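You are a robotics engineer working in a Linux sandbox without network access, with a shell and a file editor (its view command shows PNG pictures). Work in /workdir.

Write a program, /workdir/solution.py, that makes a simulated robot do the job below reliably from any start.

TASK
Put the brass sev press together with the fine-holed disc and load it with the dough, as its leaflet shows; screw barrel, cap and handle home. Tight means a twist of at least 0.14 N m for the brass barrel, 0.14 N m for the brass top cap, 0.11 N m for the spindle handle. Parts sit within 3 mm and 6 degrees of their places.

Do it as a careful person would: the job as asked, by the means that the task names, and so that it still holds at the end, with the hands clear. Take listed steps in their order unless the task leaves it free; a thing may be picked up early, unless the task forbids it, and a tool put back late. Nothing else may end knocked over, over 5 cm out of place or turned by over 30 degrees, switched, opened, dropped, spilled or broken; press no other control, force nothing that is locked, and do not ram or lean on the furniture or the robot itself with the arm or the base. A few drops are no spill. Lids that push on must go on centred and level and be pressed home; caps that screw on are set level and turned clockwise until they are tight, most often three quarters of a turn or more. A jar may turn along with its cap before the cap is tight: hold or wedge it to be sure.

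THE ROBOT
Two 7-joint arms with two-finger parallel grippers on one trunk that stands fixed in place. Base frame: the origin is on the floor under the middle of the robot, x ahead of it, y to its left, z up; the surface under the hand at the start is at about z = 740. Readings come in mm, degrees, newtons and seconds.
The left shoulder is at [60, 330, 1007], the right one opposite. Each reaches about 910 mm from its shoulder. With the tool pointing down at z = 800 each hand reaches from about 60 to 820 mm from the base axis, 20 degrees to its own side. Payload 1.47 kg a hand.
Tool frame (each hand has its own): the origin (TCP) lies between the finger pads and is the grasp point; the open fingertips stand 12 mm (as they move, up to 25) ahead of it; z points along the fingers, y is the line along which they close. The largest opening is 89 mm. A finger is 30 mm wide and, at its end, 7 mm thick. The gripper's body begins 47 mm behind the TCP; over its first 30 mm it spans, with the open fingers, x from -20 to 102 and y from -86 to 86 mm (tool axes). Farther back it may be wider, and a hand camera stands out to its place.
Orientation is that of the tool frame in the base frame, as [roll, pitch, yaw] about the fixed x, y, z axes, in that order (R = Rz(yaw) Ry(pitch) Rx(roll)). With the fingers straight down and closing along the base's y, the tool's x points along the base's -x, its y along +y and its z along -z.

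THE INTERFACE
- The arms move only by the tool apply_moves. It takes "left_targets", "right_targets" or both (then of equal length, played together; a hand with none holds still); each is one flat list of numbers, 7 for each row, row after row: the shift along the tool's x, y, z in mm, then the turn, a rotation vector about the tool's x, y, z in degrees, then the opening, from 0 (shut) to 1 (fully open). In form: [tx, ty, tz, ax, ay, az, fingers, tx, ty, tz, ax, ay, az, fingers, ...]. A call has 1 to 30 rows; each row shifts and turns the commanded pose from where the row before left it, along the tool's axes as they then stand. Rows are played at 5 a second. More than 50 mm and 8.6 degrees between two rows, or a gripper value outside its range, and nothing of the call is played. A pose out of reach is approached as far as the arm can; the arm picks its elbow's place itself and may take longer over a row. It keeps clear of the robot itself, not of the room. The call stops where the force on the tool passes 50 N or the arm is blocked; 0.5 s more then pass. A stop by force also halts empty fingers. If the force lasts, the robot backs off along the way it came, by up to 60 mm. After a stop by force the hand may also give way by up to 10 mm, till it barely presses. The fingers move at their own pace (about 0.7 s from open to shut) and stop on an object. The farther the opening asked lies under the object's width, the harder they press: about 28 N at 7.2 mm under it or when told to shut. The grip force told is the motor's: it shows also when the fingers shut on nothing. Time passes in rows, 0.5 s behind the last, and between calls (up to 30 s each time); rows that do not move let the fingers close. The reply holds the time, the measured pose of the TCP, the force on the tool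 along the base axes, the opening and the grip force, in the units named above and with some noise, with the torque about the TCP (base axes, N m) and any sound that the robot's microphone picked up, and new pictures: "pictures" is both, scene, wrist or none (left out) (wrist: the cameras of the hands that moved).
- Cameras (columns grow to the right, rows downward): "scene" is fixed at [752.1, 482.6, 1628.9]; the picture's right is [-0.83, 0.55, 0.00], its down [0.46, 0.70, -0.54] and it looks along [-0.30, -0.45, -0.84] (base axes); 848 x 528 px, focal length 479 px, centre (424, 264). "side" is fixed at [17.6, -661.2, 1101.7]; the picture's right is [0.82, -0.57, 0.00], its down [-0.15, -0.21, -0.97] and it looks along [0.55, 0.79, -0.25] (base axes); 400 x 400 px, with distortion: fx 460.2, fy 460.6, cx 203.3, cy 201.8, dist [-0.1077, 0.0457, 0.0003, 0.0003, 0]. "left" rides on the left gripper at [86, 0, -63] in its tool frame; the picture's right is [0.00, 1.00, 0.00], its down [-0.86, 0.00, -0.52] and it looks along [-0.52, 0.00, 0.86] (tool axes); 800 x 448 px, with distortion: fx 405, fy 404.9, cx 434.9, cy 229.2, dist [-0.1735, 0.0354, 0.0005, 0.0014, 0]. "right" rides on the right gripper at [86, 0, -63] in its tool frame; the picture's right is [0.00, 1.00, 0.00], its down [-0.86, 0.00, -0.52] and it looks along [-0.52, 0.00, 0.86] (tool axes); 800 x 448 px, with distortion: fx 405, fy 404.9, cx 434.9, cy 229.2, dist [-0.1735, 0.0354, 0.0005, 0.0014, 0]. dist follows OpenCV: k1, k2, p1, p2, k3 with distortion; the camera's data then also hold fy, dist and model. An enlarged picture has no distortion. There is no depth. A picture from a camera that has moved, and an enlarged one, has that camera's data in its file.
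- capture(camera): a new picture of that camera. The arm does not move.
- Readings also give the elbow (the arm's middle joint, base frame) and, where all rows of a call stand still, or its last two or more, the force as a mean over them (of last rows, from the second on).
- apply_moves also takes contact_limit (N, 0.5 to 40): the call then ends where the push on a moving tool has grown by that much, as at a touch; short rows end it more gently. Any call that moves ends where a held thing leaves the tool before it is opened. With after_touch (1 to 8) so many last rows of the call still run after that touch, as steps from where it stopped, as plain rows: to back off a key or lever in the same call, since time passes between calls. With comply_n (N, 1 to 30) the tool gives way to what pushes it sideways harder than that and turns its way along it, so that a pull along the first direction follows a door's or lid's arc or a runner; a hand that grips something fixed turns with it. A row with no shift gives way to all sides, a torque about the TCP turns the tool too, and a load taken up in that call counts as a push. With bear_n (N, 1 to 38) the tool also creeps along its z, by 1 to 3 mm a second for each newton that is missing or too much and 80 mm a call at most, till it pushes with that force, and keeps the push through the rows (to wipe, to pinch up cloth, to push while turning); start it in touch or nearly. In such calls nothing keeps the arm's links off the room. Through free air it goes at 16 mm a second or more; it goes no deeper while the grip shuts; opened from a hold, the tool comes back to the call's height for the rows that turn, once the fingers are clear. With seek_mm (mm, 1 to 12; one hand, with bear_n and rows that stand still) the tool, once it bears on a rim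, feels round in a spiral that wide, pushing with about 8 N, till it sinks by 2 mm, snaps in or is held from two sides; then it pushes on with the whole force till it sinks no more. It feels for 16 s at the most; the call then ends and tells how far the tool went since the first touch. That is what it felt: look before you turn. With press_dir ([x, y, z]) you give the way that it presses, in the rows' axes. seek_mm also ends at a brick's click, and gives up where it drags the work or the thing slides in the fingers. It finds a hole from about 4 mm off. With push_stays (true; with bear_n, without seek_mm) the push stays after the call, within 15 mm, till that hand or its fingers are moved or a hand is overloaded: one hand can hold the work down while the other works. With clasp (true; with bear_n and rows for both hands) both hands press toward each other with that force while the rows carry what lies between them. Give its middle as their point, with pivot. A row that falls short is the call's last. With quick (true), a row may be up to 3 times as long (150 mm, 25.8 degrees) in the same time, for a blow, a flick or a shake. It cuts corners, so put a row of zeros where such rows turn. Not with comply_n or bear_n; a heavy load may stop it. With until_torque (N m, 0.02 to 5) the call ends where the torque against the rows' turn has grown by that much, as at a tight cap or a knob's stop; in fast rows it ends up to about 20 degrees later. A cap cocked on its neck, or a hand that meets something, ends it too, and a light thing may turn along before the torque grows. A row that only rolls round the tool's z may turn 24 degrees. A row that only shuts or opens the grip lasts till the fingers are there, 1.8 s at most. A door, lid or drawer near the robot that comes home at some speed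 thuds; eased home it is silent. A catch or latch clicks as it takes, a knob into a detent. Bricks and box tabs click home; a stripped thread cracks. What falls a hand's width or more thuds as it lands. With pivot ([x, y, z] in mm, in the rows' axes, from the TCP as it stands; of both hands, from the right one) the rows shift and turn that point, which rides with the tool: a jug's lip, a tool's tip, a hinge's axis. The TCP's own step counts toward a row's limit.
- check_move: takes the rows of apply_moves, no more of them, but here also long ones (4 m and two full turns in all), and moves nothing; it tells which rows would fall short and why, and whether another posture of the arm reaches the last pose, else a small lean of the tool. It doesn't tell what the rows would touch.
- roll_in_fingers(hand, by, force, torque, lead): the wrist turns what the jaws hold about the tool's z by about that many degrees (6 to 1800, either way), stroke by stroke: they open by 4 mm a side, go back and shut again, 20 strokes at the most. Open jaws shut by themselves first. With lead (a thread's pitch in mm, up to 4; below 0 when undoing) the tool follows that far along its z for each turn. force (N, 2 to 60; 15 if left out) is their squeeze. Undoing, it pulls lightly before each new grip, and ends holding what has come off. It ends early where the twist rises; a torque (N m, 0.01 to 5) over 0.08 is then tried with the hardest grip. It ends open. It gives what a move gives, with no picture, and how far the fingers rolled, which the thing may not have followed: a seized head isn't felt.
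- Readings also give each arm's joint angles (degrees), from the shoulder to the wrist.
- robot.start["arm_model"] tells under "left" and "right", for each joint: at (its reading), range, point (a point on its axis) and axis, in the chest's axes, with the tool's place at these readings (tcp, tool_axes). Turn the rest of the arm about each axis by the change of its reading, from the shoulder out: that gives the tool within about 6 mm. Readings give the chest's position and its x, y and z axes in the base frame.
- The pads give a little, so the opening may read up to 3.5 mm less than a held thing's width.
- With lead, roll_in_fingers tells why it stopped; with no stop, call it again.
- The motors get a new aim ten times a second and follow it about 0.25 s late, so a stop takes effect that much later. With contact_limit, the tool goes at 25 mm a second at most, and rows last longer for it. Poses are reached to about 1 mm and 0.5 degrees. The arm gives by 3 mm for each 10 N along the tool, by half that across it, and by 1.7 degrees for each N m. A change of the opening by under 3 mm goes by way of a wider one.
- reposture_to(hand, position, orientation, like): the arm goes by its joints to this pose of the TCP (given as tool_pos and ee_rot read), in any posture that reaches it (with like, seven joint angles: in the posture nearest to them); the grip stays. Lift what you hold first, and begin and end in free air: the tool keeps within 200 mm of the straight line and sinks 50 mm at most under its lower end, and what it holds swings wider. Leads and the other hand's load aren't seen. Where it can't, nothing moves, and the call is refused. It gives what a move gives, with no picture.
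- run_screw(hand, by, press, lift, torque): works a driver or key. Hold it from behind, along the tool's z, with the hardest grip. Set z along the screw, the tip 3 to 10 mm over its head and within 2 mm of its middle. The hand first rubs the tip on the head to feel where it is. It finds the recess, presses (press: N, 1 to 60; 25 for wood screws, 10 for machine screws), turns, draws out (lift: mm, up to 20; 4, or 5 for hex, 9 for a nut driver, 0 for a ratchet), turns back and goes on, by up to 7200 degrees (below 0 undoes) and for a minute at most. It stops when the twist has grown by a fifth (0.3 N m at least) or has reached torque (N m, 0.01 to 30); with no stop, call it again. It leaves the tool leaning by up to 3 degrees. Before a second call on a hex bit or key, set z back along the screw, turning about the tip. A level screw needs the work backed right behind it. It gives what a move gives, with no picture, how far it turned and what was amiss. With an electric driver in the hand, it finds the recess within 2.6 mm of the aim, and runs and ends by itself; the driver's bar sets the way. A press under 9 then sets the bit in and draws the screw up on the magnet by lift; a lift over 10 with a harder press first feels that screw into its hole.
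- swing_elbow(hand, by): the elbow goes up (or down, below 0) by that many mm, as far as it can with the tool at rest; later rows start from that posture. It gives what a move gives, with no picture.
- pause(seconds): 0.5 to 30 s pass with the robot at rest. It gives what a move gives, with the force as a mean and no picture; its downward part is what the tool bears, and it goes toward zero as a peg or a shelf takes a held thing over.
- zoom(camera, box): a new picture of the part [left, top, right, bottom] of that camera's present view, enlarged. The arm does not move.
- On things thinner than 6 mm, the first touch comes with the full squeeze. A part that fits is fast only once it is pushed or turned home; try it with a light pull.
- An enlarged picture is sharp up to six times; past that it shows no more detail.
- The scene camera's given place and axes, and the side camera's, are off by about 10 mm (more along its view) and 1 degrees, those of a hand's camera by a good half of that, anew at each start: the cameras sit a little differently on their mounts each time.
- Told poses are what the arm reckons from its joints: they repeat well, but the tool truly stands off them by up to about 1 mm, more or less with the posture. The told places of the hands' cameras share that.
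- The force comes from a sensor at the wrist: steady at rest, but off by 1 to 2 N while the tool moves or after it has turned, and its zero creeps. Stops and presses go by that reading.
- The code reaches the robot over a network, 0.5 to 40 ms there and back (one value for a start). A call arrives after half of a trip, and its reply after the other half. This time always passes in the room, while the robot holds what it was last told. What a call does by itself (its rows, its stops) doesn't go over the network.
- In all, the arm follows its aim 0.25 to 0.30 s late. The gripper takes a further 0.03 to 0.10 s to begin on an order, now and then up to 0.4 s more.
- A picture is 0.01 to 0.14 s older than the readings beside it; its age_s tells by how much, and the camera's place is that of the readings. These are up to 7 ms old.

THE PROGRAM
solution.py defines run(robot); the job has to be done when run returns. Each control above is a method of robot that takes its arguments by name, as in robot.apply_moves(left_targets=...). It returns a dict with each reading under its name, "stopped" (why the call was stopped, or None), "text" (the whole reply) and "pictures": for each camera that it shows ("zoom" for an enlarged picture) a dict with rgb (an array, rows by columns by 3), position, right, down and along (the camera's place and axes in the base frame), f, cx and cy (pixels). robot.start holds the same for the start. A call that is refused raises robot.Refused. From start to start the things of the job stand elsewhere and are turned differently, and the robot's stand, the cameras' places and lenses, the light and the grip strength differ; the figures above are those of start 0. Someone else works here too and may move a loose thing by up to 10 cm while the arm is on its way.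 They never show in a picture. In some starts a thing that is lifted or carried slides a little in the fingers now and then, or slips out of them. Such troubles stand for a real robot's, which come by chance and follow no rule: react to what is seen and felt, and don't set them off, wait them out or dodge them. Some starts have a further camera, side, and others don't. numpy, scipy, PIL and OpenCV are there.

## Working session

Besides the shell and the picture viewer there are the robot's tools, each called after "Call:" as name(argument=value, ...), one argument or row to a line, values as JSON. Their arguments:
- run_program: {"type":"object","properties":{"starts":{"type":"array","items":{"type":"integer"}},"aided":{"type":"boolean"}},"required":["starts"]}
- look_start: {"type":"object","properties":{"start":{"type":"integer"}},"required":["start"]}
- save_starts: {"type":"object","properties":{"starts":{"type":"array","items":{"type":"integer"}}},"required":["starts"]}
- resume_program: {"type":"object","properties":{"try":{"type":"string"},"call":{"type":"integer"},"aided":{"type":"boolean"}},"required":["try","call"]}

Start 0 reads:
clock: 0.0
left_tool_pos: [421.0, 192.3, 1021.3]
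left_ee_rot: [-180.0, 0.0, -180.0]
left_force: [0.0, 0.0, 0.0]
left_moment: [0.0, 0.0, 0.0]
left_grip_width: 88.9
left_grasp_force: 0.0
left_joint angles: [38.5, -18.4, -15.4, 125.9, -5.1, 71.9, -154.5]
left_elbow: [33.9, 369.1, 1300.8]
right_tool_pos: [360.2, -153.5, 1083.2]
right_ee_rot: [-179.9, 0.0, -179.9]
right_force: [0.0, 0.0, 0.0]
right_moment: [0.0, 0.0, 0.0]
right_grip_width: 88.9
right_grasp_force: 0.0
right_joint angles: [58.8, -27.6, -21.6, 121.9, -9.9, 84.2, -139.6]
right_elbow: [28.9, -419.1, 1289.1]
chest position: [-0.0, 0.1, 1007.1]
chest axes: [[1.0, 0.0004, 0.0], [-0.0004, 1.0, 0.0], [0.0, 0.0, 1.0]]
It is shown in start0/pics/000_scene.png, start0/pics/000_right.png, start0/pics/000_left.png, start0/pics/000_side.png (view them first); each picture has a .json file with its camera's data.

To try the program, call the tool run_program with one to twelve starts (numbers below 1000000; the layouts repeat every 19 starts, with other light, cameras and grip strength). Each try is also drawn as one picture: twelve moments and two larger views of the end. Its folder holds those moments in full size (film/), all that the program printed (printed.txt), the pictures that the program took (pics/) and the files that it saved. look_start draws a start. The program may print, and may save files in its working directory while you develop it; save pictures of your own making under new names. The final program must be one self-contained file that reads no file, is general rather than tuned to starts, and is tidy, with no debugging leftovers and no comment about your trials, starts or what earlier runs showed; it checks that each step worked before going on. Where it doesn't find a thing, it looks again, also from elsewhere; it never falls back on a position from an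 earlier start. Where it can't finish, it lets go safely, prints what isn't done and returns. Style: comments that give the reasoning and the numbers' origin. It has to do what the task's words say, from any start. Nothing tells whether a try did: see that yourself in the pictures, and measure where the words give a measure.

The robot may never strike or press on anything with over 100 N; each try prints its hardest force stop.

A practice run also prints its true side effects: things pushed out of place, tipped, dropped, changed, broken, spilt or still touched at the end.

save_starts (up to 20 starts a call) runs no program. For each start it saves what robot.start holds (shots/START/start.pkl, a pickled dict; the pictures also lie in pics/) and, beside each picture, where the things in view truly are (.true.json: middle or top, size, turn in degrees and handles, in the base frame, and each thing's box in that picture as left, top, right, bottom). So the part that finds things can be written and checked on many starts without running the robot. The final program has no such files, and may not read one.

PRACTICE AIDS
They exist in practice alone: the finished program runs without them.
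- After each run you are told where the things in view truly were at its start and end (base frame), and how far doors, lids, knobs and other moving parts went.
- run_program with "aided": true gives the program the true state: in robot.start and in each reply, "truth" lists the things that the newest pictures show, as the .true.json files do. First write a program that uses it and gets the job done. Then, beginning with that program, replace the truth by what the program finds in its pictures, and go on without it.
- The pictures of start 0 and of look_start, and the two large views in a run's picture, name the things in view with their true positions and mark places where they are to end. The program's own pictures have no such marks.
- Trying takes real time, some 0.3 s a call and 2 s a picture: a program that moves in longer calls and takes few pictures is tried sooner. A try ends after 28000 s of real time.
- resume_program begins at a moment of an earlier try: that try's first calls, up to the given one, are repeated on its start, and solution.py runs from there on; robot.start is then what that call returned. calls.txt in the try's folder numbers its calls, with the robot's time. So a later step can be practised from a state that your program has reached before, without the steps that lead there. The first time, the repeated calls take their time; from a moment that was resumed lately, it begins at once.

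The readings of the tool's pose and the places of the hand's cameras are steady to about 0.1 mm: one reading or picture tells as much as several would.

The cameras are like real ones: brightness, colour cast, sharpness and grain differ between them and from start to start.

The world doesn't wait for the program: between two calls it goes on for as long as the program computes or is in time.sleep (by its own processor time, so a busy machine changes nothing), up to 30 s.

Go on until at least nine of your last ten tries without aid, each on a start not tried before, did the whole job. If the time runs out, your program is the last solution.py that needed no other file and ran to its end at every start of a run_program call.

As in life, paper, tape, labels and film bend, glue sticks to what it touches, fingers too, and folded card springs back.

```bash
cd /workdir; ls -laR . | head -50; cat start0/pics/*.json
```

```text
.:
total 16
drwxr-xr-x  4 agent agent 4096 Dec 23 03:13 .
drwxr-xr-x 22 root  root  4096 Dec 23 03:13 ..
drwxr-xr-x  2 agent agent 4096 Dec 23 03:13 pics
drwxr-xr-x  3 agent agent 4096 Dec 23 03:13 start0

./pics:
total 8
drwxr-xr-x 2 agent agent 4096 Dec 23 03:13 .
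drwxr-xr-x 4 agent agent 4096 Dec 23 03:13 ..

./start0:
total 12
drwxr-xr-x 3 agent agent 4096 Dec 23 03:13 .
drwxr-xr-x 4 agent agent 4096 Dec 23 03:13 ..
drwxr-xr-x 2 agent agent 4096 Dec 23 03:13 pics

./start0/pics:
total 1628
drwxr-xr-x 2 agent agent   4096 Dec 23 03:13 .
drwxr-xr-x 3 agent agent   4096 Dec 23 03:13 ..
-rw-r--r-- 1 agent agent    267 Jan  1  1970 000_left.json
-rw-r--r-- 1 agent agent 429562 Jan  1  1970 000_left.png
-rw-r--r-- 1 agent agent    274 Jan  1  1970 000_right.json
-rw-r--r-- 1 agent agent 386980 Jan  1  1970 000_right.png
-rw-r--r-- 1 agent agent    193 Jan  1  1970 000_scene.json
-rw-r--r-- 1 agent agent 607040 Jan  1  1970 000_scene.png
-rw-r--r-- 1 agent agent    274 Jan  1  1970 000_side.json
-rw-r--r-- 1 agent agent 210300 Jan  1  1970 000_side.png
{"position": [335.1, 192.4, 1085.4], "right": [-0.0, 1.0, 0.0005], "down": [0.8566, -0.0003, 0.516], "along": [0.516, 0.0004, -0.8566], "f": 405.0, "cx": 434.9, "cy": 229.2, "fy": 404.9, "dist": [-0.1735, 0.0354, 0.0005, 0.0014, 0], "model": "radial", "age_s": 0.052}{"position": [274.5, -153.6, 1146.4], "right": [-0.0011, 1.0, -0.0014], "down": [0.8569, 0.0016, 0.5155], "along": [0.5156, -0.0007, -0.8569], "f": 405.0, "cx": 434.9, "cy": 229.2, "fy": 404.9, "dist": [-0.1735, 0.0354, 0.0005, 0.0014, 0], "model": "radial", "age_s": 0.049}{"position": [752.1, 482.6, 1628.9], "right": [-0.834, 0.5517, 0.0], "down": [0.4648, 0.7027, -0.5387], "along": [-0.2972, -0.4493, -0.8425], "f": 478.6, "cx": 424.0, "cy": 264.0, "age_s": 0.1}{"position": [17.6, -661.2, 1101.7], "right": [0.8213, -0.5704, 0.0], "down": [-0.1452, -0.2091, -0.9671], "along": [0.5516, 0.7943, -0.2545], "f": 460.2, "cx": 203.3, "cy": 201.8, "fy": 460.6, "dist": [-0.1077, 0.0457, 0.0003, 0.0003, 0], "model": "radial", "age_s":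 0.047}
```

View /workdir/start0/pics/000_scene.png

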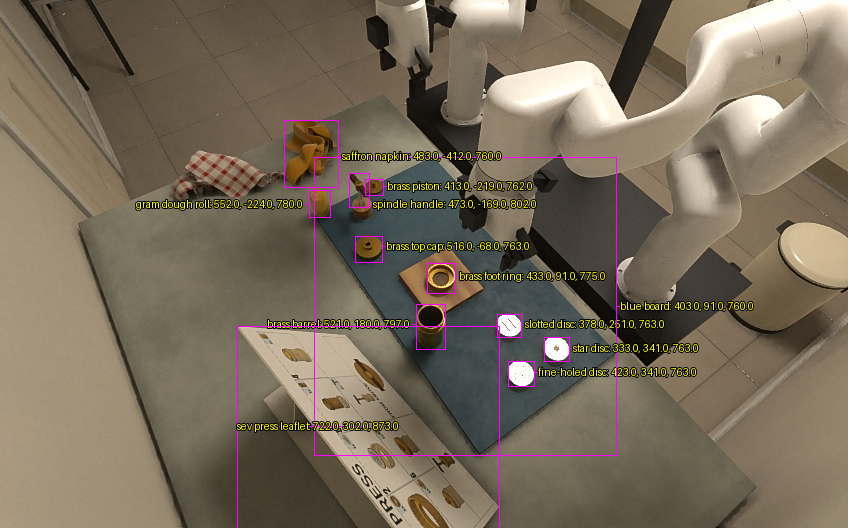

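View /workdir/start0/pics/000_right.png

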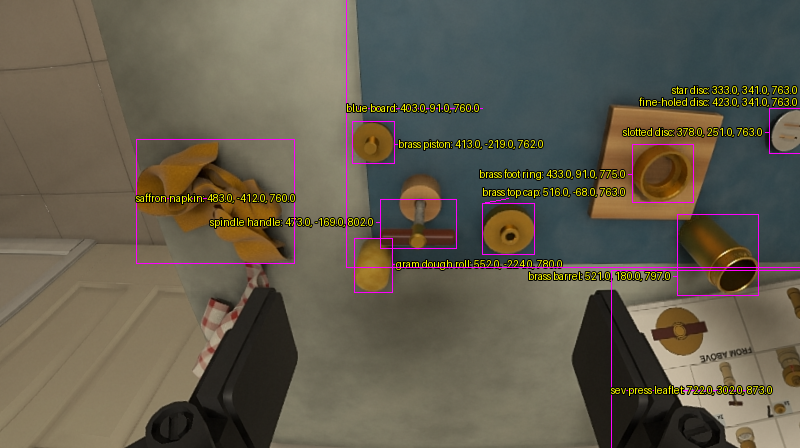

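View /workdir/start0/pics/000_left.png

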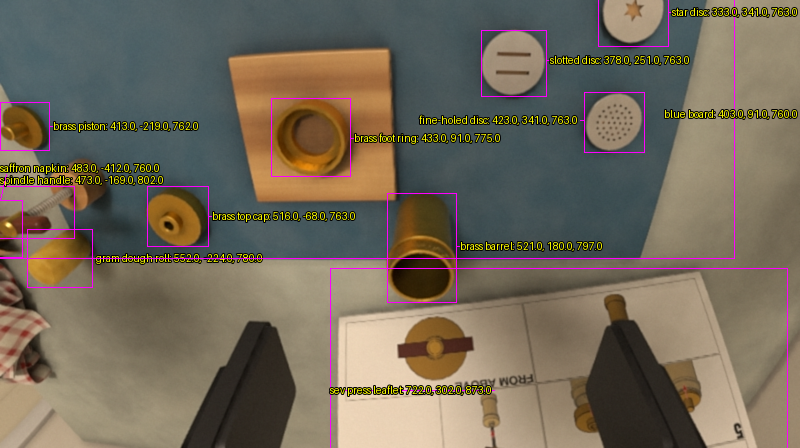

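View /workdir/start0/pics/000_side.png

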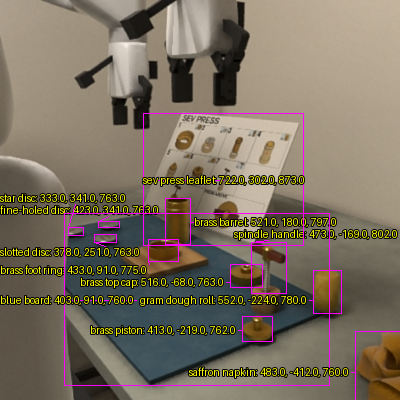

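Call:
save_starts(
  starts=[0,1,2,3,4,5,6,7,8,9,10,11,12,13,14,15,16,17,18],
)

```text
shots/0: start.pkl, pics/000_scene.true.json, pics/000_right.true.json, pics/000_left.true.json, pics/000_side.true.json
shots/1: start.pkl, pics/000_scene.true.json, pics/000_right.true.json, pics/000_left.true.json, pics/000_side.true.json
shots/2: start.pkl, pics/000_scene.true.json, pics/000_right.true.json, pics/000_left.true.json, pics/000_side.true.json
shots/3: start.pkl, pics/000_scene.true.json, pics/000_right.true.json, pics/000_left.true.json, pics/000_side.true.json
shots/4: start.pkl, pics/000_scene.true.json, pics/000_right.true.json, pics/000_left.true.json, pics/000_side.true.json
shots/5: start.pkl, pics/000_scene.true.json, pics/000_right.true.json, pics/000_left.true.json, pics/000_side.true.json
shots/6: start.pkl, pics/000_scene.true.json, pics/000_right.true.json, pics/000_left.true.json, pics/000_side.true.json
shots/7: start.pkl, pics/000_scene.true.json, pics/000_right.true.json, pics/000_left.true.json, pics/000_side.true.json
shots/8: start.pkl, pics/000_scene.true.json, pics/000_right.true.json, pics/000_left.true.json, pics/000_side.true.json
shots/9: start.pkl, pics/000_scene.true.json, pics/000_right.true.json, pics/000_left.true.json, pics/000_side.true.json
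shots/10: start.pkl, pics/000_scene.true.json, pics/000_right.true.json, pics/000_left.true.json, pics/000_side.true.json
shots/11: start.pkl, pics/000_scene.true.json, pics/000_right.true.json, pics/000_left.true.json, pics/000_side.true.json
shots/12: start.pkl, pics/000_scene.true.json, pics/000_right.true.json, pics/000_left.true.json, pics/000_side.true.json
shots/13: start.pkl, pics/000_scene.true.json, pics/000_right.true.json, pics/000_left.true.json, pics/000_side.true.json
shots/14: start.pkl, pics/000_scene.true.json, pics/000_right.true.json, pics/000_left.true.json, pics/000_side.true.json
shots/15: start.pkl, pics/000_scene.true.json, pics/000_right.true.json, pics/000_left.true.json, pics/000_side.true.json
shots/16: start.pkl, pics/000_scene.true.json, pics/000_right.true.json, pics/000_left.true.json, pics/000_side.true.json
shots/17: start.pkl, pics/000_scene.true.json, pics/000_right.true.json, pics/000_left.true.json, pics/000_side.true.json
shots/18: start.pkl, pics/000_scene.true.json, pics/000_right.true.json, pics/000_left.true.json, pics/000_side.true.json
```

```bash
cd /workdir; ls shots shots/0 shots/0/pics; cat shots/0/pics/*scene*.true.json; nproc; free -g; python3 -c "import cv2,scipy,numpy,sys;print(cv2.__version__,scipy.__version__,numpy.__version__,sys.version)"; pip list 2>/dev/null | head -50
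```

```text
shots:
0
1
10
11
12
13
14
15
16
17
18
2
3
4
5
6
7
8
9

shots/0:
pics
start.pkl

shots/0/pics:
000_left.json
000_left.png
000_left.true.json
000_right.json
000_right.png
000_right.true.json
000_scene.json
000_scene.png
000_scene.true.json
000_side.json
000_side.png
000_side.true.json
{"time_s": 0.0, "things": [{"name": "brass foot ring", "centre": [433.0, 91.0, 775.0], "size": [59.0, 59.0, 22.0], "yaw": -90.0, "tilt": 0, "foot_top_z": [764.0, 786.0], "box": [427, 263, 455, 293]}, {"name": "fine-holed disc", "centre": [423.0, 341.0, 763.0], "size": [49.0, 49.0, 2.0], "yaw": -90.0, "tilt": 0, "foot_top_z": [762.0, 764.0], "box": [508, 361, 534, 386]}, {"name": "gram dough roll", "centre": [552.0, -224.0, 780.0], "size": [40.0, 40.0, 60.0], "yaw": -80.0, "tilt": 0, "foot_top_z": [750.0, 810.0], "box": [309, 190, 330, 217]}, {"name": "brass piston", "centre": [413.0, -219.0, 762.0], "size": [43.0, 43.0, 25.0], "yaw": 158.0, "tilt": 0, "foot_top_z": [750.0, 775.0], "box": [365, 179, 383, 195]}, {"name": "brass barrel", "centre": [521.0, 180.0, 797.0], "size": [55.0, 55.0, 95.0], "yaw": -164.0, "tilt": 0, "foot_top_z": [750.0, 845.0], "box": [416, 304, 445, 349]}, {"name": "brass top cap", "centre": [516.0, -68.0, 763.0], "size": [59.0, 59.0, 26.0], "yaw": -21.0, "tilt": 0, "foot_top_z": [750.0, 776.0], "box": [355, 236, 382, 262]}, {"name": "spindle handle", "centre": [473.0, -169.0, 802.0], "size": [70.0, 16.0, 104.0], "yaw": -90.0, "tilt": 0, "foot_top_z": [750.0, 854.0], "box": [349, 173, 369, 207]}, {"name": "slotted disc", "centre": [378.0, 251.0, 763.0], "size": [49.0, 49.0, 2.0], "yaw": -90.0, "tilt": 0, "foot_top_z": [762.0, 764.0], "box": [497, 314, 521, 337]}, {"name": "blue board", "centre": [403.0, 91.0, 760.0], "size": [640.0, 340.0, 40.0], "yaw": -90.0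, "tilt": 0, "foot_top_z": [740.0, 780.0], "box": [314, 157, 616, 455]}, {"name": "star disc", "centre": [333.0, 341.0, 763.0], "size": [49.0, 49.0, 2.0], "yaw": -90.0, "tilt": 0, "foot_top_z": [762.0, 764.0], "box": [544, 337, 569, 361]}, {"name": "sev press leaflet", "centre": [722.0, 302.0, 873.0], "size": [420.0, 193.0, 265.0], "yaw": -81.0, "tilt": 0, "foot_top_z": [740.0, 1005.0], "box": [237, 326, 499, 528]}, {"name": "saffron napkin", "centre": [483.0, -412.0, 760.0], "corners": [[414.0, -400.0, 741.0], [435.0, -489.0, 771.0], [534.0, -479.0, 744.0], [573.0, -337.0, 741.0]], "top_z": 797.0, "own_corners": [[573.0, -337.0, 741.0], [464.0, -367.0, 741.0], [414.0, -400.0, 741.0], [534.0, -479.0, 744.0]], "lies_open": 0.23, "box": [284, 120, 338, 187]}]}2
               total        used        free      shared  buff/cache   available
Mem:               3           0           3           0           0           3
Swap:              0           0           0
4.12.0 1.16.1 2.3.5 3.13.15 (main, Aug  5 2026, 12:25:43) [GCC 15.3.0]
```

```bash
cd /workdir; cat > show_truth.py <<'E'
import json,pickle,sys
for s in range(19):
    th={}
    for c in ['scene','left','right','side']:
        try:
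            for t in json.load(open(f'shots/{s}/pics/000_{c}.true.json'))['things']: th.setdefault(t['name'],t)
        except Exception as e: print(e)
    d=pickle.load(open(f'shots/{s}/start.pkl','rb'))
    print('---',s,d['left_tool_pos'],d['left_ee_rot'],d['right_tool_pos'],d['right_ee_rot'],d['chest position'],list(d['pictures']))
    for n,t in th.items():
        print('  ',n,t.get('centre'),t.get('size'),t.get('yaw'),t.get('tilt'),t.get('foot_top_z'))
E
python3 show_truth.py; python3 -c "
import pickle
d=pickle.load(open('shots/0/start.pkl','rb'))
for k,v in d.items():
    if k!='pictures': print(k,v)
for k,v in d['pictures'].items(): print(k,{a:(b if a!='rgb' else b.shape) for a,b in v.items()})
"
```

```text
--- 0 [421.0, 192.3, 1021.3] [-180.0, 0.0, -180.0] [360.2, -153.5, 1083.2] [-179.9, 0.0, -179.9] [-0.0, 0.1, 1007.1] ['scene', 'right', 'left', 'side']
   brass foot ring [433.0, 91.0, 775.0] [59.0, 59.0, 22.0] -90.0 0 [764.0, 786.0]
   fine-holed disc [423.0, 341.0, 763.0] [49.0, 49.0, 2.0] -90.0 0 [762.0, 764.0]
   gram dough roll [552.0, -224.0, 780.0] [40.0, 40.0, 60.0] -80.0 0 [750.0, 810.0]
   brass piston [413.0, -219.0, 762.0] [43.0, 43.0, 25.0] 158.0 0 [750.0, 775.0]
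   brass barrel [521.0, 180.0, 797.0] [55.0, 55.0, 95.0] -164.0 0 [750.0, 845.0]
   brass top cap [516.0, -68.0, 763.0] [59.0, 59.0, 26.0] -21.0 0 [750.0, 776.0]
   spindle handle [473.0, -169.0, 802.0] [70.0, 16.0, 104.0] -90.0 0 [750.0, 854.0]
   slotted disc [378.0, 251.0, 763.0] [49.0, 49.0, 2.0] -90.0 0 [762.0, 764.0]
   blue board [403.0, 91.0, 760.0] [640.0, 340.0, 40.0] -90.0 0 [740.0, 780.0]
   star disc [333.0, 341.0, 763.0] [49.0, 49.0, 2.0] -90.0 0 [762.0, 764.0]
   sev press leaflet [722.0, 302.0, 873.0] [420.0, 193.0, 265.0] -81.0 0 [740.0, 1005.0]
   saffron napkin [483.0, -412.0, 760.0] None None None None
--- 1 [465.1, 262.8, 1026.2] [-180.0, 0.0, -180.0] [353.1, -169.0, 1104.5] [180.0, 0.0, 180.0] [0.0, 0.1, 1006.9] ['scene', 'right', 'left', 'side']
   brass foot ring [554.0, 25.0, 775.0] [59.0, 59.0, 22.0] 151.0 0 [764.0, 786.0]
   fine-holed disc [532.0, 258.0, 763.0] [49.0, 49.0, 2.0] -90.0 0 [762.0, 764.0]
   gram dough roll [564.0, 129.0, 780.0] [40.0, 40.0, 60.0] 11.0 0 [750.0, 810.0]
   brass piston [486.0, -276.0, 762.0] [43.0, 43.0, 25.0] -144.0 0 [750.0, 775.0]
   brass barrel [648.0, 137.0, 797.0] [55.0, 55.0, 95.0] 168.0 0 [750.0, 845.0]
   brass top cap [693.0, -109.0, 760.0] [59.0, 59.0, 26.0] -47.0 16 [737.0, 784.0]
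   spindle handle [583.0, -252.0, 802.0] [70.0, 16.0, 104.0] -90.0 0 [750.0, 854.0]
   star disc [442.0, 257.0, 763.0] [49.0, 49.0, 2.0] -90.0 0 [762.0, 764.0]
   slotted disc [487.0, 168.0, 763.0] [49.0, 49.0, 2.0] -90.0 0 [762.0, 764.0]
   blue board [512.0, 8.0, 760.0] [640.0, 340.0, 40.0] -90.0 0 [740.0, 780.0]
   sev press leaflet [828.0, 226.0, 873.0] [420.0, 193.0, 265.0] -99.0 0 [740.0, 1005.0]
--- 2 [442.3, 135.0, 1025.6] [-180.0, 0.0, -180.0] [431.7, -314.0, 1027.2] [-180.0, -0.1, -180.0] [0.1, 0.1, 1007.0] ['scene', 'right', 'left', 'side']
   brass foot ring [509.0, -27.0, 775.0] [59.0, 59.0, 22.0] 174.0 0 [764.0, 786.0]
   fine-holed disc [485.0, 250.0, 763.0] [49.0, 49.0, 2.0] -90.0 0 [762.0, 764.0]
   gram dough roll [405.0, -233.0, 780.0] [40.0, 40.0, 60.0] 55.0 0 [750.0, 810.0]
   brass piston [614.0, -197.0, 762.0] [43.0, 43.0, 25.0] 127.0 0 [750.0, 775.0]
   brass barrel [600.0, 101.0, 797.0] [55.0, 55.0, 95.0] -116.0 0 [750.0, 845.0]
   brass top cap [331.0, 48.0, 763.0] [59.0, 59.0, 26.0] -123.0 0 [750.0, 776.0]
   spindle handle [535.0, -260.0, 802.0] [70.0, 16.0, 104.0] -90.0 0 [750.0, 854.0]
   slotted disc [440.0, 160.0, 763.0] [49.0, 49.0, 2.0] -90.0 0 [762.0, 764.0]
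   star disc [395.0, 250.0, 763.0] [49.0, 49.0, 2.0] -90.0 0 [762.0, 764.0]
   blue board [465.0, 0.0, 760.0] [640.0, 340.0, 40.0] -90.0 0 [740.0, 780.0]
   saffron napkin [533.0, -512.0, 760.0] None None None None
   sev press leaflet [814.0, 176.0, 873.0] [420.0, 193.0, 265.0] -70.0 0 [740.0, 1005.0]
--- 3 [380.8, 91.2, 1089.1] [179.9, -0.1, -180.0] [373.9, -272.8, 1076.2] [180.0, 0.0, 180.0] [-0.1, 0.0, 1007.1] ['scene', 'right', 'left', 'side']
   brass foot ring [477.0, 9.0, 775.0] [59.0, 59.0, 22.0] 178.0 0 [764.0, 786.0]
   fine-holed disc [431.0, 287.0, 763.0] [49.0, 49.0, 2.0] -90.0 0 [762.0, 764.0]
   gram dough roll [323.0, -267.0, 780.0] [40.0, 40.0, 60.0] 33.0 0 [750.0, 810.0]
   brass piston [237.0, -73.0, 761.0] [43.0, 43.0, 25.0] -93.0 28 [739.0, 782.0]
   brass barrel [361.0, -52.0, 797.0] [55.0, 55.0, 95.0] -42.0 0 [750.0, 845.0]
   brass top cap [268.0, 101.0, 763.0] [59.0, 59.0, 26.0] -168.0 0 [750.0, 776.0]
   spindle handle [485.0, -223.0, 802.0] [70.0, 16.0, 104.0] -90.0 0 [750.0, 854.0]
   slotted disc [387.0, 196.0, 763.0] [49.0, 49.0, 2.0] -90.0 0 [762.0, 764.0]
   blue board [413.0, 36.0, 760.0] [640.0, 340.0, 40.0] -90.0 0 [740.0, 780.0]
   star disc [341.0, 286.0, 763.0] [49.0, 49.0, 2.0] -90.0 0 [762.0, 764.0]
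   saffron napkin [483.0, -462.0, 760.0] None None None None
--- 4 [337.0, 199.1, 1117.5] [179.8, -0.2, -180.0] [367.3, -135.4, 1103.6] [-180.0, 0.0, -179.9] [0.0, -0.2, 1006.9] ['scene', 'right', 'left', 'side']
   brass foot ring [474.0, 142.0, 775.0] [59.0, 59.0, 22.0] 95.0 0 [764.0, 786.0]
   fine-holed disc [433.0, 354.0, 763.0] [49.0, 49.0, 2.0] -90.0 0 [762.0, 764.0]
   gram dough roll [288.0, -110.0, 780.0] [40.0, 40.0, 60.0] 9.0 0 [750.0, 810.0]
   brass piston [283.0, -179.0, 762.0] [43.0, 43.0, 25.0] -127.0 0 [750.0, 775.0]
   brass barrel [305.0, 62.0, 797.0] [55.0, 55.0, 95.0] -1.0 0 [750.0, 845.0]
   brass top cap [556.0, -223.0, 761.0] [59.0, 59.0, 26.0] 59.0 17 [737.0, 785.0]
   spindle handle [485.0, -156.0, 802.0] [70.0, 16.0, 104.0] -90.0 0 [750.0, 854.0]
   slotted disc [388.0, 264.0, 763.0] [49.0, 49.0, 2.0] -90.0 0 [762.0, 764.0]
   star disc [343.0, 354.0, 763.0] [49.0, 49.0, 2.0] -90.0 0 [762.0, 764.0]
   blue board [414.0, 104.0, 760.0] [640.0, 340.0, 40.0] -90.0 0 [740.0, 780.0]
--- 5 [348.6, 178.4, 1117.7] [180.0, 0.0, -179.9] [402.1, -229.1, 1050.2] [180.0, 0.0, 180.0] [-0.0, -0.1, 1007.0] ['scene', 'right', 'left', 'side']
   brass foot ring [552.0, 27.0, 775.0] [59.0, 59.0, 22.0] -5.0 0 [764.0, 786.0]
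   fine-holed disc [535.0, 250.0, 763.0] [49.0, 49.0, 2.0] -90.0 0 [762.0, 764.0]
   gram dough roll [646.0, 57.0, 780.0] [40.0, 40.0, 60.0] 113.0 0 [750.0, 810.0]
   brass piston [653.0, -134.0, 762.0] [43.0, 43.0, 25.0] 50.0 0 [750.0, 775.0]
   brass barrel [418.0, 96.0, 797.0] [55.0, 55.0, 95.0] -77.0 0 [750.0, 845.0]
   brass top cap [473.0, -155.0, 763.0] [59.0, 59.0, 26.0] -33.0 0 [750.0, 776.0]
   spindle handle [585.0, -260.0, 802.0] [70.0, 16.0, 104.0] -90.0 0 [750.0, 854.0]
   star disc [445.0, 250.0, 763.0] [49.0, 49.0, 2.0] -90.0 0 [762.0, 764.0]
   slotted disc [490.0, 160.0, 763.0] [49.0, 49.0, 2.0] -90.0 0 [762.0, 764.0]
   blue board [515.0, 0.0, 760.0] [640.0, 340.0, 40.0] -90.0 0 [740.0, 780.0]
   saffron napkin [583.0, -512.0, 760.0] None None None None
--- 6 [448.9, 114.5, 1038.2] [179.9, 0.1, -180.0] [424.1, -184.0, 1040.0] [179.9, 0.1, -179.7] [-0.0, 0.1, 1007.0] ['scene', 'right', 'left', 'side']
   brass foot ring [455.0, 80.0, 775.0] [59.0, 59.0, 22.0] 139.0 0 [764.0, 786.0]
   fine-holed disc [415.0, 316.0, 763.0] [49.0, 49.0, 2.0] -88.0 0 [762.0, 764.0]
   gram dough roll [564.0, -117.0, 780.0] [40.0, 40.0, 60.0] 48.0 0 [750.0, 810.0]
   brass piston [464.0, -102.0, 762.0] [43.0, 43.0, 25.0] -169.0 0 [750.0, 775.0]
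   brass barrel [285.0, 20.0, 797.0] [55.0, 55.0, 95.0] -164.0 0 [750.0, 845.0]
   brass top cap [283.0, 202.0, 763.0] [59.0, 59.0, 26.0] -137.0 0 [750.0, 776.0]
   spindle handle [482.0, -192.0, 802.0] [70.0, 16.0, 104.0] -88.0 0 [750.0, 854.0]
   blue board [403.0, 66.0, 760.0] [640.0, 340.0, 40.0] -88.0 0 [740.0, 780.0]
   slotted disc [373.0, 225.0, 763.0] [49.0, 49.0, 2.0] -88.0 0 [762.0, 764.0]
   star disc [325.0, 313.0, 763.0] [49.0, 49.0, 2.0] -88.0 0 [762.0, 764.0]
   sev press leaflet [790.0, 136.0, 873.0] [420.0, 193.0, 265.0] -77.0 0 [740.0, 1005.0]
   saffron napkin [483.0, -462.0, 760.0] None None None None
--- 7 [456.4, 76.8, 1045.7] [180.0, 0.0, 180.0] [373.2, -273.8, 1079.8] [180.0, 0.0, -180.0] [0.1, -0.1, 1007.0] ['scene', 'right', 'left', 'side']
   brass foot ring [501.0, -11.0, 775.0] [59.0, 59.0, 22.0] -130.0 0 [764.0, 786.0]
   fine-holed disc [468.0, 267.0, 763.0] [49.0, 49.0, 2.0] -88.0 0 [762.0, 764.0]
   gram dough roll [376.0, -262.0, 780.0] [40.0, 40.0, 60.0] 149.0 0 [750.0, 810.0]
   brass piston [390.0, -6.0, 762.0] [43.0, 43.0, 25.0] 126.0 0 [750.0, 775.0]
   brass barrel [514.0, 177.0, 797.0] [55.0, 55.0, 95.0] 123.0 0 [750.0, 845.0]
   brass top cap [636.0, -223.0, 762.0] [59.0, 59.0, 26.0] 39.0 20 [736.0, 788.0]
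   spindle handle [533.0, -241.0, 802.0] [70.0, 16.0, 104.0] -88.0 0 [750.0, 854.0]
   slotted disc [426.0, 176.0, 763.0] [49.0, 49.0, 2.0] -88.0 0 [762.0, 764.0]
   blue board [455.0, 16.0, 760.0] [640.0, 340.0, 40.0] -88.0 0 [740.0, 780.0]
   star disc [378.0, 264.0, 763.0] [49.0, 49.0, 2.0] -88.0 0 [762.0, 764.0]
   saffron napkin [533.0, -462.0, 760.0] None None None None
   sev press leaflet [807.0, 215.0, 873.0] [420.0, 193.0, 265.0] -90.0 0 [740.0, 1005.0]
--- 8 [413.9, 206.9, 1094.5] [-180.0, 0.1, -180.0] [443.0, -134.5, 1018.7] [180.0, 0.0, 180.0] [0.1, -0.1, 1007.2] ['scene', 'right', 'left', 'side']
   brass foot ring [472.0, 95.0, 775.0] [59.0, 59.0, 22.0] 142.0 0 [764.0, 786.0]
   fine-holed disc [485.0, 350.0, 763.0] [49.0, 49.0, 2.0] -90.0 0 [762.0, 764.0]
   gram dough roll [348.0, -153.0, 780.0] [40.0, 40.0, 60.0] -141.0 0 [750.0, 810.0]
   brass piston [474.0, -65.0, 762.0] [43.0, 43.0, 25.0] 125.0 0 [750.0, 775.0]
   brass barrel [605.0, 228.0, 797.0] [55.0, 55.0, 95.0] 99.0 0 [750.0, 845.0]
   brass top cap [579.0, -56.0, 763.0] [59.0, 59.0, 26.0] -19.0 0 [750.0, 776.0]
   spindle handle [535.0, -160.0, 802.0] [70.0, 16.0, 104.0] -90.0 0 [750.0, 854.0]
   slotted disc [440.0, 260.0, 763.0] [49.0, 49.0, 2.0] -90.0 0 [762.0, 764.0]
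   blue board [465.0, 100.0, 760.0] [640.0, 340.0, 40.0] -90.0 0 [740.0, 780.0]
   star disc [395.0, 350.0, 763.0] [49.0, 49.0, 2.0] -90.0 0 [762.0, 764.0]
   saffron napkin [533.0, -412.0, 760.0] None None None None
   sev press leaflet [777.0, 215.0, 873.0] [420.0, 193.0, 265.0] -93.0 0 [740.0, 1005.0]
--- 9 [368.2, 133.2, 1080.0] [180.0, 0.0, -179.9] [387.3, -253.2, 1103.6] [179.9, 0.0, -179.9] [0.0, 0.0, 1007.2] ['scene', 'right', 'left', 'side']
   brass foot ring [536.0, -29.0, 775.0] [59.0, 59.0, 22.0] 165.0 0 [764.0, 786.0]
   fine-holed disc [523.0, 240.0, 763.0] [49.0, 49.0, 2.0] -90.0 0 [762.0, 764.0]
   gram dough roll [528.0, -263.0, 780.0] [40.0, 40.0, 60.0] -72.0 0 [750.0, 810.0]
   brass piston [375.0, -56.0, 762.0] [43.0, 43.0, 25.0] 6.0 0 [750.0, 775.0]
   brass barrel [608.0, 250.0, 797.0] [55.0, 55.0, 95.0] 30.0 0 [750.0, 845.0]
   brass top cap [669.0, -71.0, 763.0] [59.0, 59.0, 26.0] 178.0 0 [750.0, 776.0]
   spindle handle [574.0, -269.0, 802.0] [70.0, 16.0, 104.0] -90.0 0 [750.0, 854.0]
   slotted disc [478.0, 150.0, 763.0] [49.0, 49.0, 2.0] -90.0 0 [762.0, 764.0]
   star disc [433.0, 240.0, 763.0] [49.0, 49.0, 2.0] -90.0 0 [762.0, 764.0]
   blue board [503.0, -10.0, 760.0] [640.0, 340.0, 40.0] -90.0 0 [740.0, 780.0]
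--- 10 [356.6, 161.9, 1113.8] [179.9, 0.0, 180.0] [437.1, -152.0, 1051.3] [180.0, 0.0, -179.9] [-0.1, 0.1, 1006.8] ['scene', 'right', 'left', 'side']
   brass foot ring [468.0, 118.0, 775.0] [59.0, 59.0, 22.0] -45.0 0 [764.0, 786.0]
   fine-holed disc [418.0, 357.0, 763.0] [49.0, 49.0, 2.0] -88.0 0 [762.0, 764.0]
   gram dough roll [423.0, -4.0, 780.0] [40.0, 40.0, 60.0] 151.0 0 [750.0, 810.0]
   brass piston [245.0, -10.0, 762.0] [43.0, 43.0, 25.0] 10.0 0 [750.0, 775.0]
   brass barrel [343.0, 67.0, 797.0] [55.0, 55.0, 95.0] 34.0 0 [750.0, 845.0]
   brass top cap [463.0, 291.0, 763.0] [59.0, 59.0, 26.0] 94.0 0 [750.0, 776.0]
   spindle handle [481.0, -151.0, 802.0] [70.0, 16.0, 104.0] -88.0 0 [750.0, 854.0]
   slotted disc [375.0, 266.0, 763.0] [49.0, 49.0, 2.0] -88.0 0 [762.0, 764.0]
   blue board [404.0, 107.0, 760.0] [640.0, 340.0, 40.0] -88.0 0 [740.0, 780.0]
   saffron napkin [483.0, -412.0, 760.0] None None None None
   star disc [328.0, 355.0, 763.0] [49.0, 49.0, 2.0] -88.0 0 [762.0, 764.0]
--- 11 [420.1, 193.9, 1079.3] [-180.0, 0.0, 180.0] [411.7, -212.2, 1045.6] [-179.9, 0.0, 180.0] [-0.1, 0.1, 1006.9] ['scene', 'right', 'left', 'side']
   brass foot ring [462.0, 67.0, 775.0] [59.0, 59.0, 22.0] -143.0 0 [764.0, 786.0]
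   fine-holed disc [485.0, 300.0, 763.0] [49.0, 49.0, 2.0] -90.0 0 [762.0, 764.0]
   gram dough roll [613.0, -212.0, 780.0] [40.0, 40.0, 60.0] -87.0 0 [750.0, 810.0]
   brass piston [619.0, -87.0, 762.0] [43.0, 43.0, 25.0] -25.0 0 [750.0, 775.0]
   brass barrel [582.0, 249.0, 797.0] [55.0, 55.0, 95.0] 132.0 0 [750.0, 845.0]
   brass top cap [361.0, 117.0, 763.0] [59.0, 59.0, 26.0] 147.0 0 [750.0, 776.0]
   spindle handle [535.0, -210.0, 802.0] [70.0, 16.0, 104.0] -90.0 0 [750.0, 854.0]
   slotted disc [440.0, 210.0, 763.0] [49.0, 49.0, 2.0] -90.0 0 [762.0, 764.0]
   star disc [395.0, 300.0, 763.0] [49.0, 49.0, 2.0] -90.0 0 [762.0, 764.0]
   blue board [465.0, 50.0, 760.0] [640.0, 340.0, 40.0] -90.0 0 [740.0, 780.0]
   saffron napkin [533.0, -462.0, 760.0] None None None None
--- 12 [432.7, 312.7, 1016.3] [-180.0, 0.0, 180.0] [490.5, -107.3, 1051.9] [180.0, 0.0, -180.0] [0.1, -0.1, 1007.0] ['scene', 'right', 'left', 'side']
   brass foot ring [510.0, 162.0, 775.0] [59.0, 59.0, 22.0] 13.0 0 [764.0, 786.0]
   fine-holed disc [529.0, 407.0, 763.0] [49.0, 49.0, 2.0] -89.0 0 [762.0, 764.0]
   gram dough roll [388.0, 81.0, 780.0] [40.0, 40.0, 60.0] 143.0 0 [750.0, 810.0]
   brass piston [416.0, 188.0, 762.0] [43.0, 43.0, 25.0] -34.0 0 [750.0, 775.0]
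   brass barrel [609.0, 334.0, 797.0] [55.0, 55.0, 95.0] 67.0 0 [750.0, 845.0]
   brass top cap [517.0, -21.0, 763.0] [59.0, 59.0, 26.0] -10.0 0 [750.0, 776.0]
   spindle handle [586.0, -102.0, 802.0] [70.0, 16.0, 104.0] -89.0 0 [750.0, 854.0]
   slotted disc [485.0, 317.0, 763.0] [49.0, 49.0, 2.0] -89.0 0 [762.0, 764.0]
   star disc [439.0, 406.0, 763.0] [49.0, 49.0, 2.0] -89.0 0 [762.0, 764.0]
   blue board [512.0, 157.0, 760.0] [640.0, 340.0, 40.0] -89.0 0 [740.0, 780.0]
   saffron napkin [583.0, -362.0, 760.0] None None None None
--- 13 [477.7, 456.3, 1041.9] [-180.0, 0.1, -179.8] [390.3, -27.6, 1075.1] [-179.9, -0.1, -179.9] [-0.0, -0.0, 1007.1] ['scene', 'right', 'left', 'side']
   brass foot ring [441.0, 111.0, 775.0] [59.0, 59.0, 22.0] -151.0 0 [764.0, 786.0]
   fine-holed disc [418.0, 366.0, 763.0] [49.0, 49.0, 2.0] -89.0 0 [762.0, 764.0]
   gram dough roll [260.0, 201.0, 780.0] [40.0, 40.0, 60.0] -60.0 0 [750.0, 810.0]
   brass piston [340.0, -187.0, 762.0] [43.0, 43.0, 25.0] -20.0 0 [750.0, 775.0]
   brass barrel [516.0, 361.0, 797.0] [55.0, 55.0, 95.0] -132.0 0 [750.0, 845.0]
   brass top cap [521.0, -46.0, 763.0] [59.0, 59.0, 26.0] -87.0 0 [750.0, 776.0]
   spindle handle [476.0, -143.0, 802.0] [70.0, 16.0, 104.0] -89.0 0 [750.0, 854.0]
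   star disc [328.0, 365.0, 763.0] [49.0, 49.0, 2.0] -89.0 0 [762.0, 764.0]
   slotted disc [375.0, 276.0, 763.0] [49.0, 49.0, 2.0] -89.0 0 [762.0, 764.0]
   blue board [402.0, 116.0, 760.0] [640.0, 340.0, 40.0] -89.0 0 [740.0, 780.0]
   sev press leaflet [749.0, 247.0, 873.0] [420.0, 193.0, 265.0] -75.0 0 [740.0, 1005.0]
--- 14 [373.6, 117.8, 1108.3] [180.0, 0.0, -180.0] [355.0, -165.8, 1092.9] [180.0, -0.1, 179.8] [0.1, 0.1, 1007.0] ['scene', 'right', 'left', 'side']
   brass foot ring [465.0, 11.0, 775.0] [59.0, 59.0, 22.0] -76.0 0 [764.0, 786.0]
   fine-holed disc [423.0, 249.0, 763.0] [49.0, 49.0, 2.0] -90.0 0 [762.0, 764.0]
   gram dough roll [574.0, -94.0, 780.0] [40.0, 40.0, 60.0] -76.0 0 [750.0, 810.0]
   brass piston [284.0, -260.0, 762.0] [43.0, 43.0, 25.0] 100.0 0 [750.0, 775.0]
   brass barrel [471.0, 124.0, 797.0] [55.0, 55.0, 95.0] -16.0 0 [750.0, 845.0]
   brass top cap [329.0, 36.0, 763.0] [59.0, 59.0, 26.0] -19.0 0 [750.0, 776.0]
   spindle handle [478.0, -260.0, 802.0] [70.0, 16.0, 104.0] -90.0 0 [750.0, 854.0]
   slotted disc [379.0, 159.0, 763.0] [49.0, 49.0, 2.0] -90.0 0 [762.0, 764.0]
   star disc [333.0, 249.0, 763.0] [49.0, 49.0, 2.0] -90.0 0 [762.0, 764.0]
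   blue board [405.0, -1.0, 760.0] [640.0, 340.0, 40.0] -90.0 0 [740.0, 780.0]
--- 15 [384.4, 74.1, 1078.6] [180.0, -0.1, -179.9] [495.2, -304.5, 1023.7] [180.0, 0.0, 180.0] [0.1, 0.1, 1007.0] ['scene', 'right', 'left', 'side']
   brass foot ring [516.0, -16.0, 775.0] [59.0, 59.0, 22.0] -118.0 0 [764.0, 786.0]
   fine-holed disc [533.0, 224.0, 763.0] [49.0, 49.0, 2.0] -91.0 0 [762.0, 764.0]
   gram dough roll [373.0, -104.0, 780.0] [40.0, 40.0, 60.0] 144.0 0 [750.0, 810.0]
   brass piston [400.0, -253.0, 762.0] [43.0, 43.0, 25.0] 17.0 0 [750.0, 775.0]
   brass barrel [419.0, 87.0, 797.0] [55.0, 55.0, 95.0] -93.0 0 [750.0, 845.0]
   brass top cap [635.0, -143.0, 763.0] [59.0, 59.0, 26.0] 96.0 0 [750.0, 776.0]
   spindle handle [571.0, -287.0, 802.0] [70.0, 16.0, 104.0] -91.0 0 [750.0, 854.0]
   slotted disc [486.0, 135.0, 763.0] [49.0, 49.0, 2.0] -91.0 0 [762.0, 764.0]
   saffron napkin [583.0, -512.0, 760.0] None None None None
   star disc [443.0, 226.0, 763.0] [49.0, 49.0, 2.0] -91.0 0 [762.0, 764.0]
   blue board [507.0, -26.0, 760.0] [640.0, 340.0, 40.0] -91.0 0 [740.0, 780.0]
--- 16 [366.6, 138.5, 1087.7] [-180.0, 0.0, -179.9] [413.1, -207.7, 1026.6] [-179.7, 0.1, -179.9] [0.1, 0.2, 1006.8] ['scene', 'right', 'left', 'side']
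   brass foot ring [597.0, 48.0, 775.0] [59.0, 59.0, 22.0] -135.0 0 [764.0, 786.0]
   fine-holed disc [585.0, 323.0, 763.0] [49.0, 49.0, 2.0] -91.0 0 [762.0, 764.0]
   gram dough roll [400.0, -149.0, 780.0] [40.0, 40.0, 60.0] 165.0 0 [750.0, 810.0]
   brass piston [602.0, -110.0, 762.0] [43.0, 43.0, 25.0] 123.0 0 [750.0, 775.0]
   brass barrel [616.0, 184.0, 797.0] [55.0, 55.0, 95.0] -34.0 0 [750.0, 845.0]
   brass top cap [385.0, 0.0, 761.0] [59.0, 59.0, 26.0] 98.0 18 [739.0, 784.0]
   spindle handle [630.0, -187.0, 802.0] [70.0, 16.0, 104.0] -91.0 0 [750.0, 854.0]
   slotted disc [539.0, 234.0, 763.0] [49.0, 49.0, 2.0] -91.0 0 [762.0, 764.0]
   star disc [495.0, 324.0, 763.0] [49.0, 49.0, 2.0] -91.0 0 [762.0, 764.0]
   blue board [563.0, 74.0, 760.0] [640.0, 340.0, 40.0] -91.0 0 [740.0, 780.0]
   saffron napkin [633.0, -412.0, 760.0] None None None None
--- 17 [404.2, 332.6, 1069.5] [-180.0, 0.0, -179.9] [461.8, -28.7, 1033.8] [-180.0, 0.0, 180.0] [0.0, -0.0, 1007.1] ['scene', 'right', 'left', 'side']
   brass foot ring [458.0, 178.0, 775.0] [59.0, 59.0, 22.0] -56.0 0 [764.0, 786.0]
   fine-holed disc [433.0, 410.0, 763.0] [49.0, 49.0, 2.0] -90.0 0 [762.0, 764.0]
   gram dough roll [310.0, 296.0, 780.0] [40.0, 40.0, 60.0] -51.0 0 [750.0, 810.0]
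   brass piston [258.0, 82.0, 762.0] [43.0, 43.0, 25.0] -137.0 0 [750.0, 775.0]
   brass barrel [553.0, 134.0, 797.0] [55.0, 55.0, 95.0] 24.0 0 [750.0, 845.0]
   brass top cap [380.0, -172.0, 760.0] [59.0, 59.0, 26.0] 73.0 15 [738.0, 783.0]
   spindle handle [484.0, -100.0, 802.0] [70.0, 16.0, 104.0] -90.0 0 [750.0, 854.0]
   slotted disc [389.0, 320.0, 763.0] [49.0, 49.0, 2.0] -90.0 0 [762.0, 764.0]
   star disc [343.0, 410.0, 763.0] [49.0, 49.0, 2.0] -90.0 0 [762.0, 764.0]
   blue board [414.0, 160.0, 760.0] [640.0, 340.0, 40.0] -90.0 0 [740.0, 780.0]
   saffron napkin [483.0, -362.0, 760.0] None None None None
--- 18 [403.1, 228.4, 1073.8] [179.9, 0.1, -179.9] [446.7, -119.9, 1021.1] [-179.9, 0.0, -179.9] [0.0, 0.1, 1007.0] ['scene', 'right', 'left', 'side']
   brass foot ring [509.0, 52.0, 775.0] [59.0, 59.0, 22.0] 132.0 0 [764.0, 786.0]
   fine-holed disc [471.0, 311.0, 763.0] [49.0, 49.0, 2.0] -90.0 0 [762.0, 764.0]
   gram dough roll [345.0, 72.0, 780.0] [40.0, 40.0, 60.0] 68.0 0 [750.0, 810.0]
   brass piston [305.0, -8.0, 762.0] [43.0, 43.0, 25.0] -112.0 0 [750.0, 775.0]
   brass barrel [336.0, 174.0, 797.0] [55.0, 55.0, 95.0] 6.0 0 [750.0, 845.0]
   brass top cap [411.0, -58.0, 763.0] [59.0, 59.0, 26.0] 61.0 0 [750.0, 776.0]
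   spindle handle [521.0, -199.0, 802.0] [70.0, 16.0, 104.0] -90.0 0 [750.0, 854.0]
   slotted disc [426.0, 221.0, 763.0] [49.0, 49.0, 2.0] -90.0 0 [762.0, 764.0]
   star disc [381.0, 311.0, 763.0] [49.0, 49.0, 2.0] -90.0 0 [762.0, 764.0]
   blue board [451.0, 61.0, 760.0] [640.0, 340.0, 40.0] -90.0 0 [740.0, 780.0]
   saffron napkin [533.0, -462.0, 760.0] None None None None
stopped None
text clock: 0.0
left_tool_pos: [421.0, 192.3, 1021.3]
left_ee_rot: [-180.0, 0.0, -180.0]
left_force: [0.0, 0.0, 0.0]
left_moment: [0.0, 0.0, 0.0]
left_grip_width: 88.9
left_grasp_force: 0.0
left_joint angles: [38.5, -18.4, -15.4, 125.9, -5.1, 71.9, -154.5]
left_elbow: [33.9, 369.1, 1300.8]
right_tool_pos: [360.2, -153.5, 1083.2]
right_ee_rot: [-179.9, 0.0, -179.9]
right_force: [0.0, 0.0, 0.0]
right_moment: [0.0, 0.0, 0.0]
right_grip_width: 88.9
right_grasp_force: 0.0
right_joint angles: [58.8, -27.6, -21.6, 121.9, -9.9, 84.2, -139.6]
right_elbow: [28.9, -419.1, 1289.1]
chest position: [-0.0, 0.1, 1007.1]
chest axes: [[1.0, 0.0004, 0.0], [-0.0004, 1.0, 0.0], [0.0, 0.0, 1.0]]
clock 0.0
left_tool_pos [421.0, 192.3, 1021.3]
left_ee_rot [-180.0, 0.0, -180.0]
left_force [0.0, 0.0, 0.0]
left_moment [0.0, 0.0, 0.0]
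left_grip_width 88.9
left_grasp_force 0.0
left_joint angles [38.5, -18.4, -15.4, 125.9, -5.1, 71.9, -154.5]
left_elbow [33.9, 369.1, 1300.8]
right_tool_pos [360.2, -153.5, 1083.2]
right_ee_rot [-179.9, 0.0, -179.9]
right_force [0.0, 0.0, 0.0]
right_moment [0.0, 0.0, 0.0]
right_grip_width 88.9
right_grasp_force 0.0
right_joint angles [58.8, -27.6, -21.6, 121.9, -9.9, 84.2, -139.6]
right_elbow [28.9, -419.1, 1289.1]
chest position [-0.0, 0.1, 1007.1]
chest axes [[1.0, 0.0004, 0.0], [-0.0004, 1.0, 0.0], [0.0, 0.0, 1.0]]
arm_model {'left': {'at': [38.53, -18.43, -15.41, 125.94, -5.11, 71.92, -154.54], 'range': [[-175.0, 175.0], [-116.0, 118.0], [-175.0, 175.0], [-3.0, 181.0], [-175.0, 175.0], [-95.0, 178.0], [-175.0, 175.0]], 'point': [[60.0, 330.0, 0.0], [60.0, 330.0, 0.0], [-12.5, 387.7, 278.0], [33.8, 368.7, 294.0], [352.4, 224.7, 261.1], [352.4, 224.7, 261.1], [421.0, 192.0, 164.1]], 'axis': [[0.0, 0.0, -1.0], [0.6229, 0.7823, 0.0], [0.2473, -0.1969, -0.9487], [0.4033, 0.9112, -0.084], [-0.8584, 0.4085, 0.3102], [0.43, 0.9029, 0.0007], [-0.0004, -0.0006, 1.0]], 'slides': [False, False, False, False, False, False, False], 'tcp': [421.1, 192.1, 14.3], 'tool_axes': [[-1.0, 0.0001, -0.0004], [0.0001, 1.0, 0.0006], [0.0004, 0.0006, -1.0]]}, 'right': {'at': [58.78, -27.57, -21.58, 121.87, -9.89, 84.16, -139.57], 'range': [[-175.0, 175.0], [-116.0, 118.0], [-175.0, 175.0], [-3.0, 181.0], [-175.0, 175.0], [-95.0, 178.0], [-175.0, 175.0]], 'point': [[60.0, -330.0, 0.0], [60.0, -330.0, 0.0], [-10.3, -446.0, 259.7], [28.7, -418.9, 282.3], [302.4, -202.8, 323.1], [302.4, -202.8, 323.1], [360.1, -153.5, 226.1]], 'axis': [[0.0, 0.0, 1.0], [-0.8552, 0.5183, 0.0], [-0.2398, -0.3958, 0.8865], [-0.6263, 0.7608, 0.1702], [0.7566, 0.6458, -0.1026], [-0.6493, 0.7605, -0.0008], [-0.0002, -0.0012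, -1.0]], 'slides': [False, False, False, False, False, False, False], 'tcp': [360.1, -153.7, 76.3], 'tool_axes': [[-1.0, -0.001, 0.0002], [-0.001, 1.0, -0.0011], [-0.0002, -0.0012, -1.0]]}}
scene {'position': array([ 752.1,  482.6, 1628.9]), 'right': array([-0.834 ,  0.5517,  0.    ]), 'down': array([ 0.4648,  0.7027, -0.5387]), 'along': array([-0.2972, -0.4493, -0.8425]), 'f': 478.6, 'cx': 424.0, 'cy': 264.0, 'age_s': 0.1, 'rgb': (528, 848, 3)}
right {'position': array([ 274.5, -153.6, 1146.4]), 'right': array([-0.0011,  1.    , -0.0014]), 'down': array([0.8569, 0.0016, 0.5155]), 'along': array([ 5.156e-01, -7.000e-04, -8.569e-01]), 'f': 405.0, 'cx': 434.9, 'cy': 229.2, 'fy': 404.9, 'dist': array([-0.1735,  0.0354,  0.0005,  0.0014,  0.    ]), 'model': 'radial', 'age_s': 0.049, 'rgb': (448, 800, 3)}
left {'position': array([ 335.1,  192.4, 1085.4]), 'right': array([-0.e+00,  1.e+00,  5.e-04]), 'down': array([ 8.566e-01, -3.000e-04,  5.160e-01]), 'along': array([ 5.160e-01,  4.000e-04, -8.566e-01]), 'f': 405.0, 'cx': 434.9, 'cy': 229.2, 'fy': 404.9, 'dist': array([-0.1735,  0.0354,  0.0005,  0.0014,  0.    ]), 'model': 'radial', 'age_s': 0.052, 'rgb': (448, 800, 3)}
side {'position': array([  17.6, -661.2, 1101.7]), 'right': array([ 0.8213, -0.5704,  0.    ]), 'down': array([-0.1452, -0.2091, -0.9671]), 'along': array([ 0.5516,  0.7943, -0.2545]), 'f': 460.2, 'cx': 203.3, 'cy': 201.8, 'fy': 460.6, 'dist': array([-0.1077,  0.0457,  0.0003,  0.0003,  0.    ]), 'model': 'radial', 'age_s': 0.047, 'rgb': (400, 400, 3)}
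```

```bash
cd /workdir; mkdir -p my; python3 -c "
from PIL import Image
for k,rng in enumerate([range(0,6),range(6,12),range(12,19)]):
    W=Image.new('RGB',(848*2,528*((len(rng)+1)//2)))
    for i,s in enumerate(rng):
        W.paste(Image.open(f'shots/{s}/pics/000_scene.png'),(848*(i%2),528*(i//2)))
    W.save(f'my/scenes{k}.png')
"
```

```text
(no output)
```

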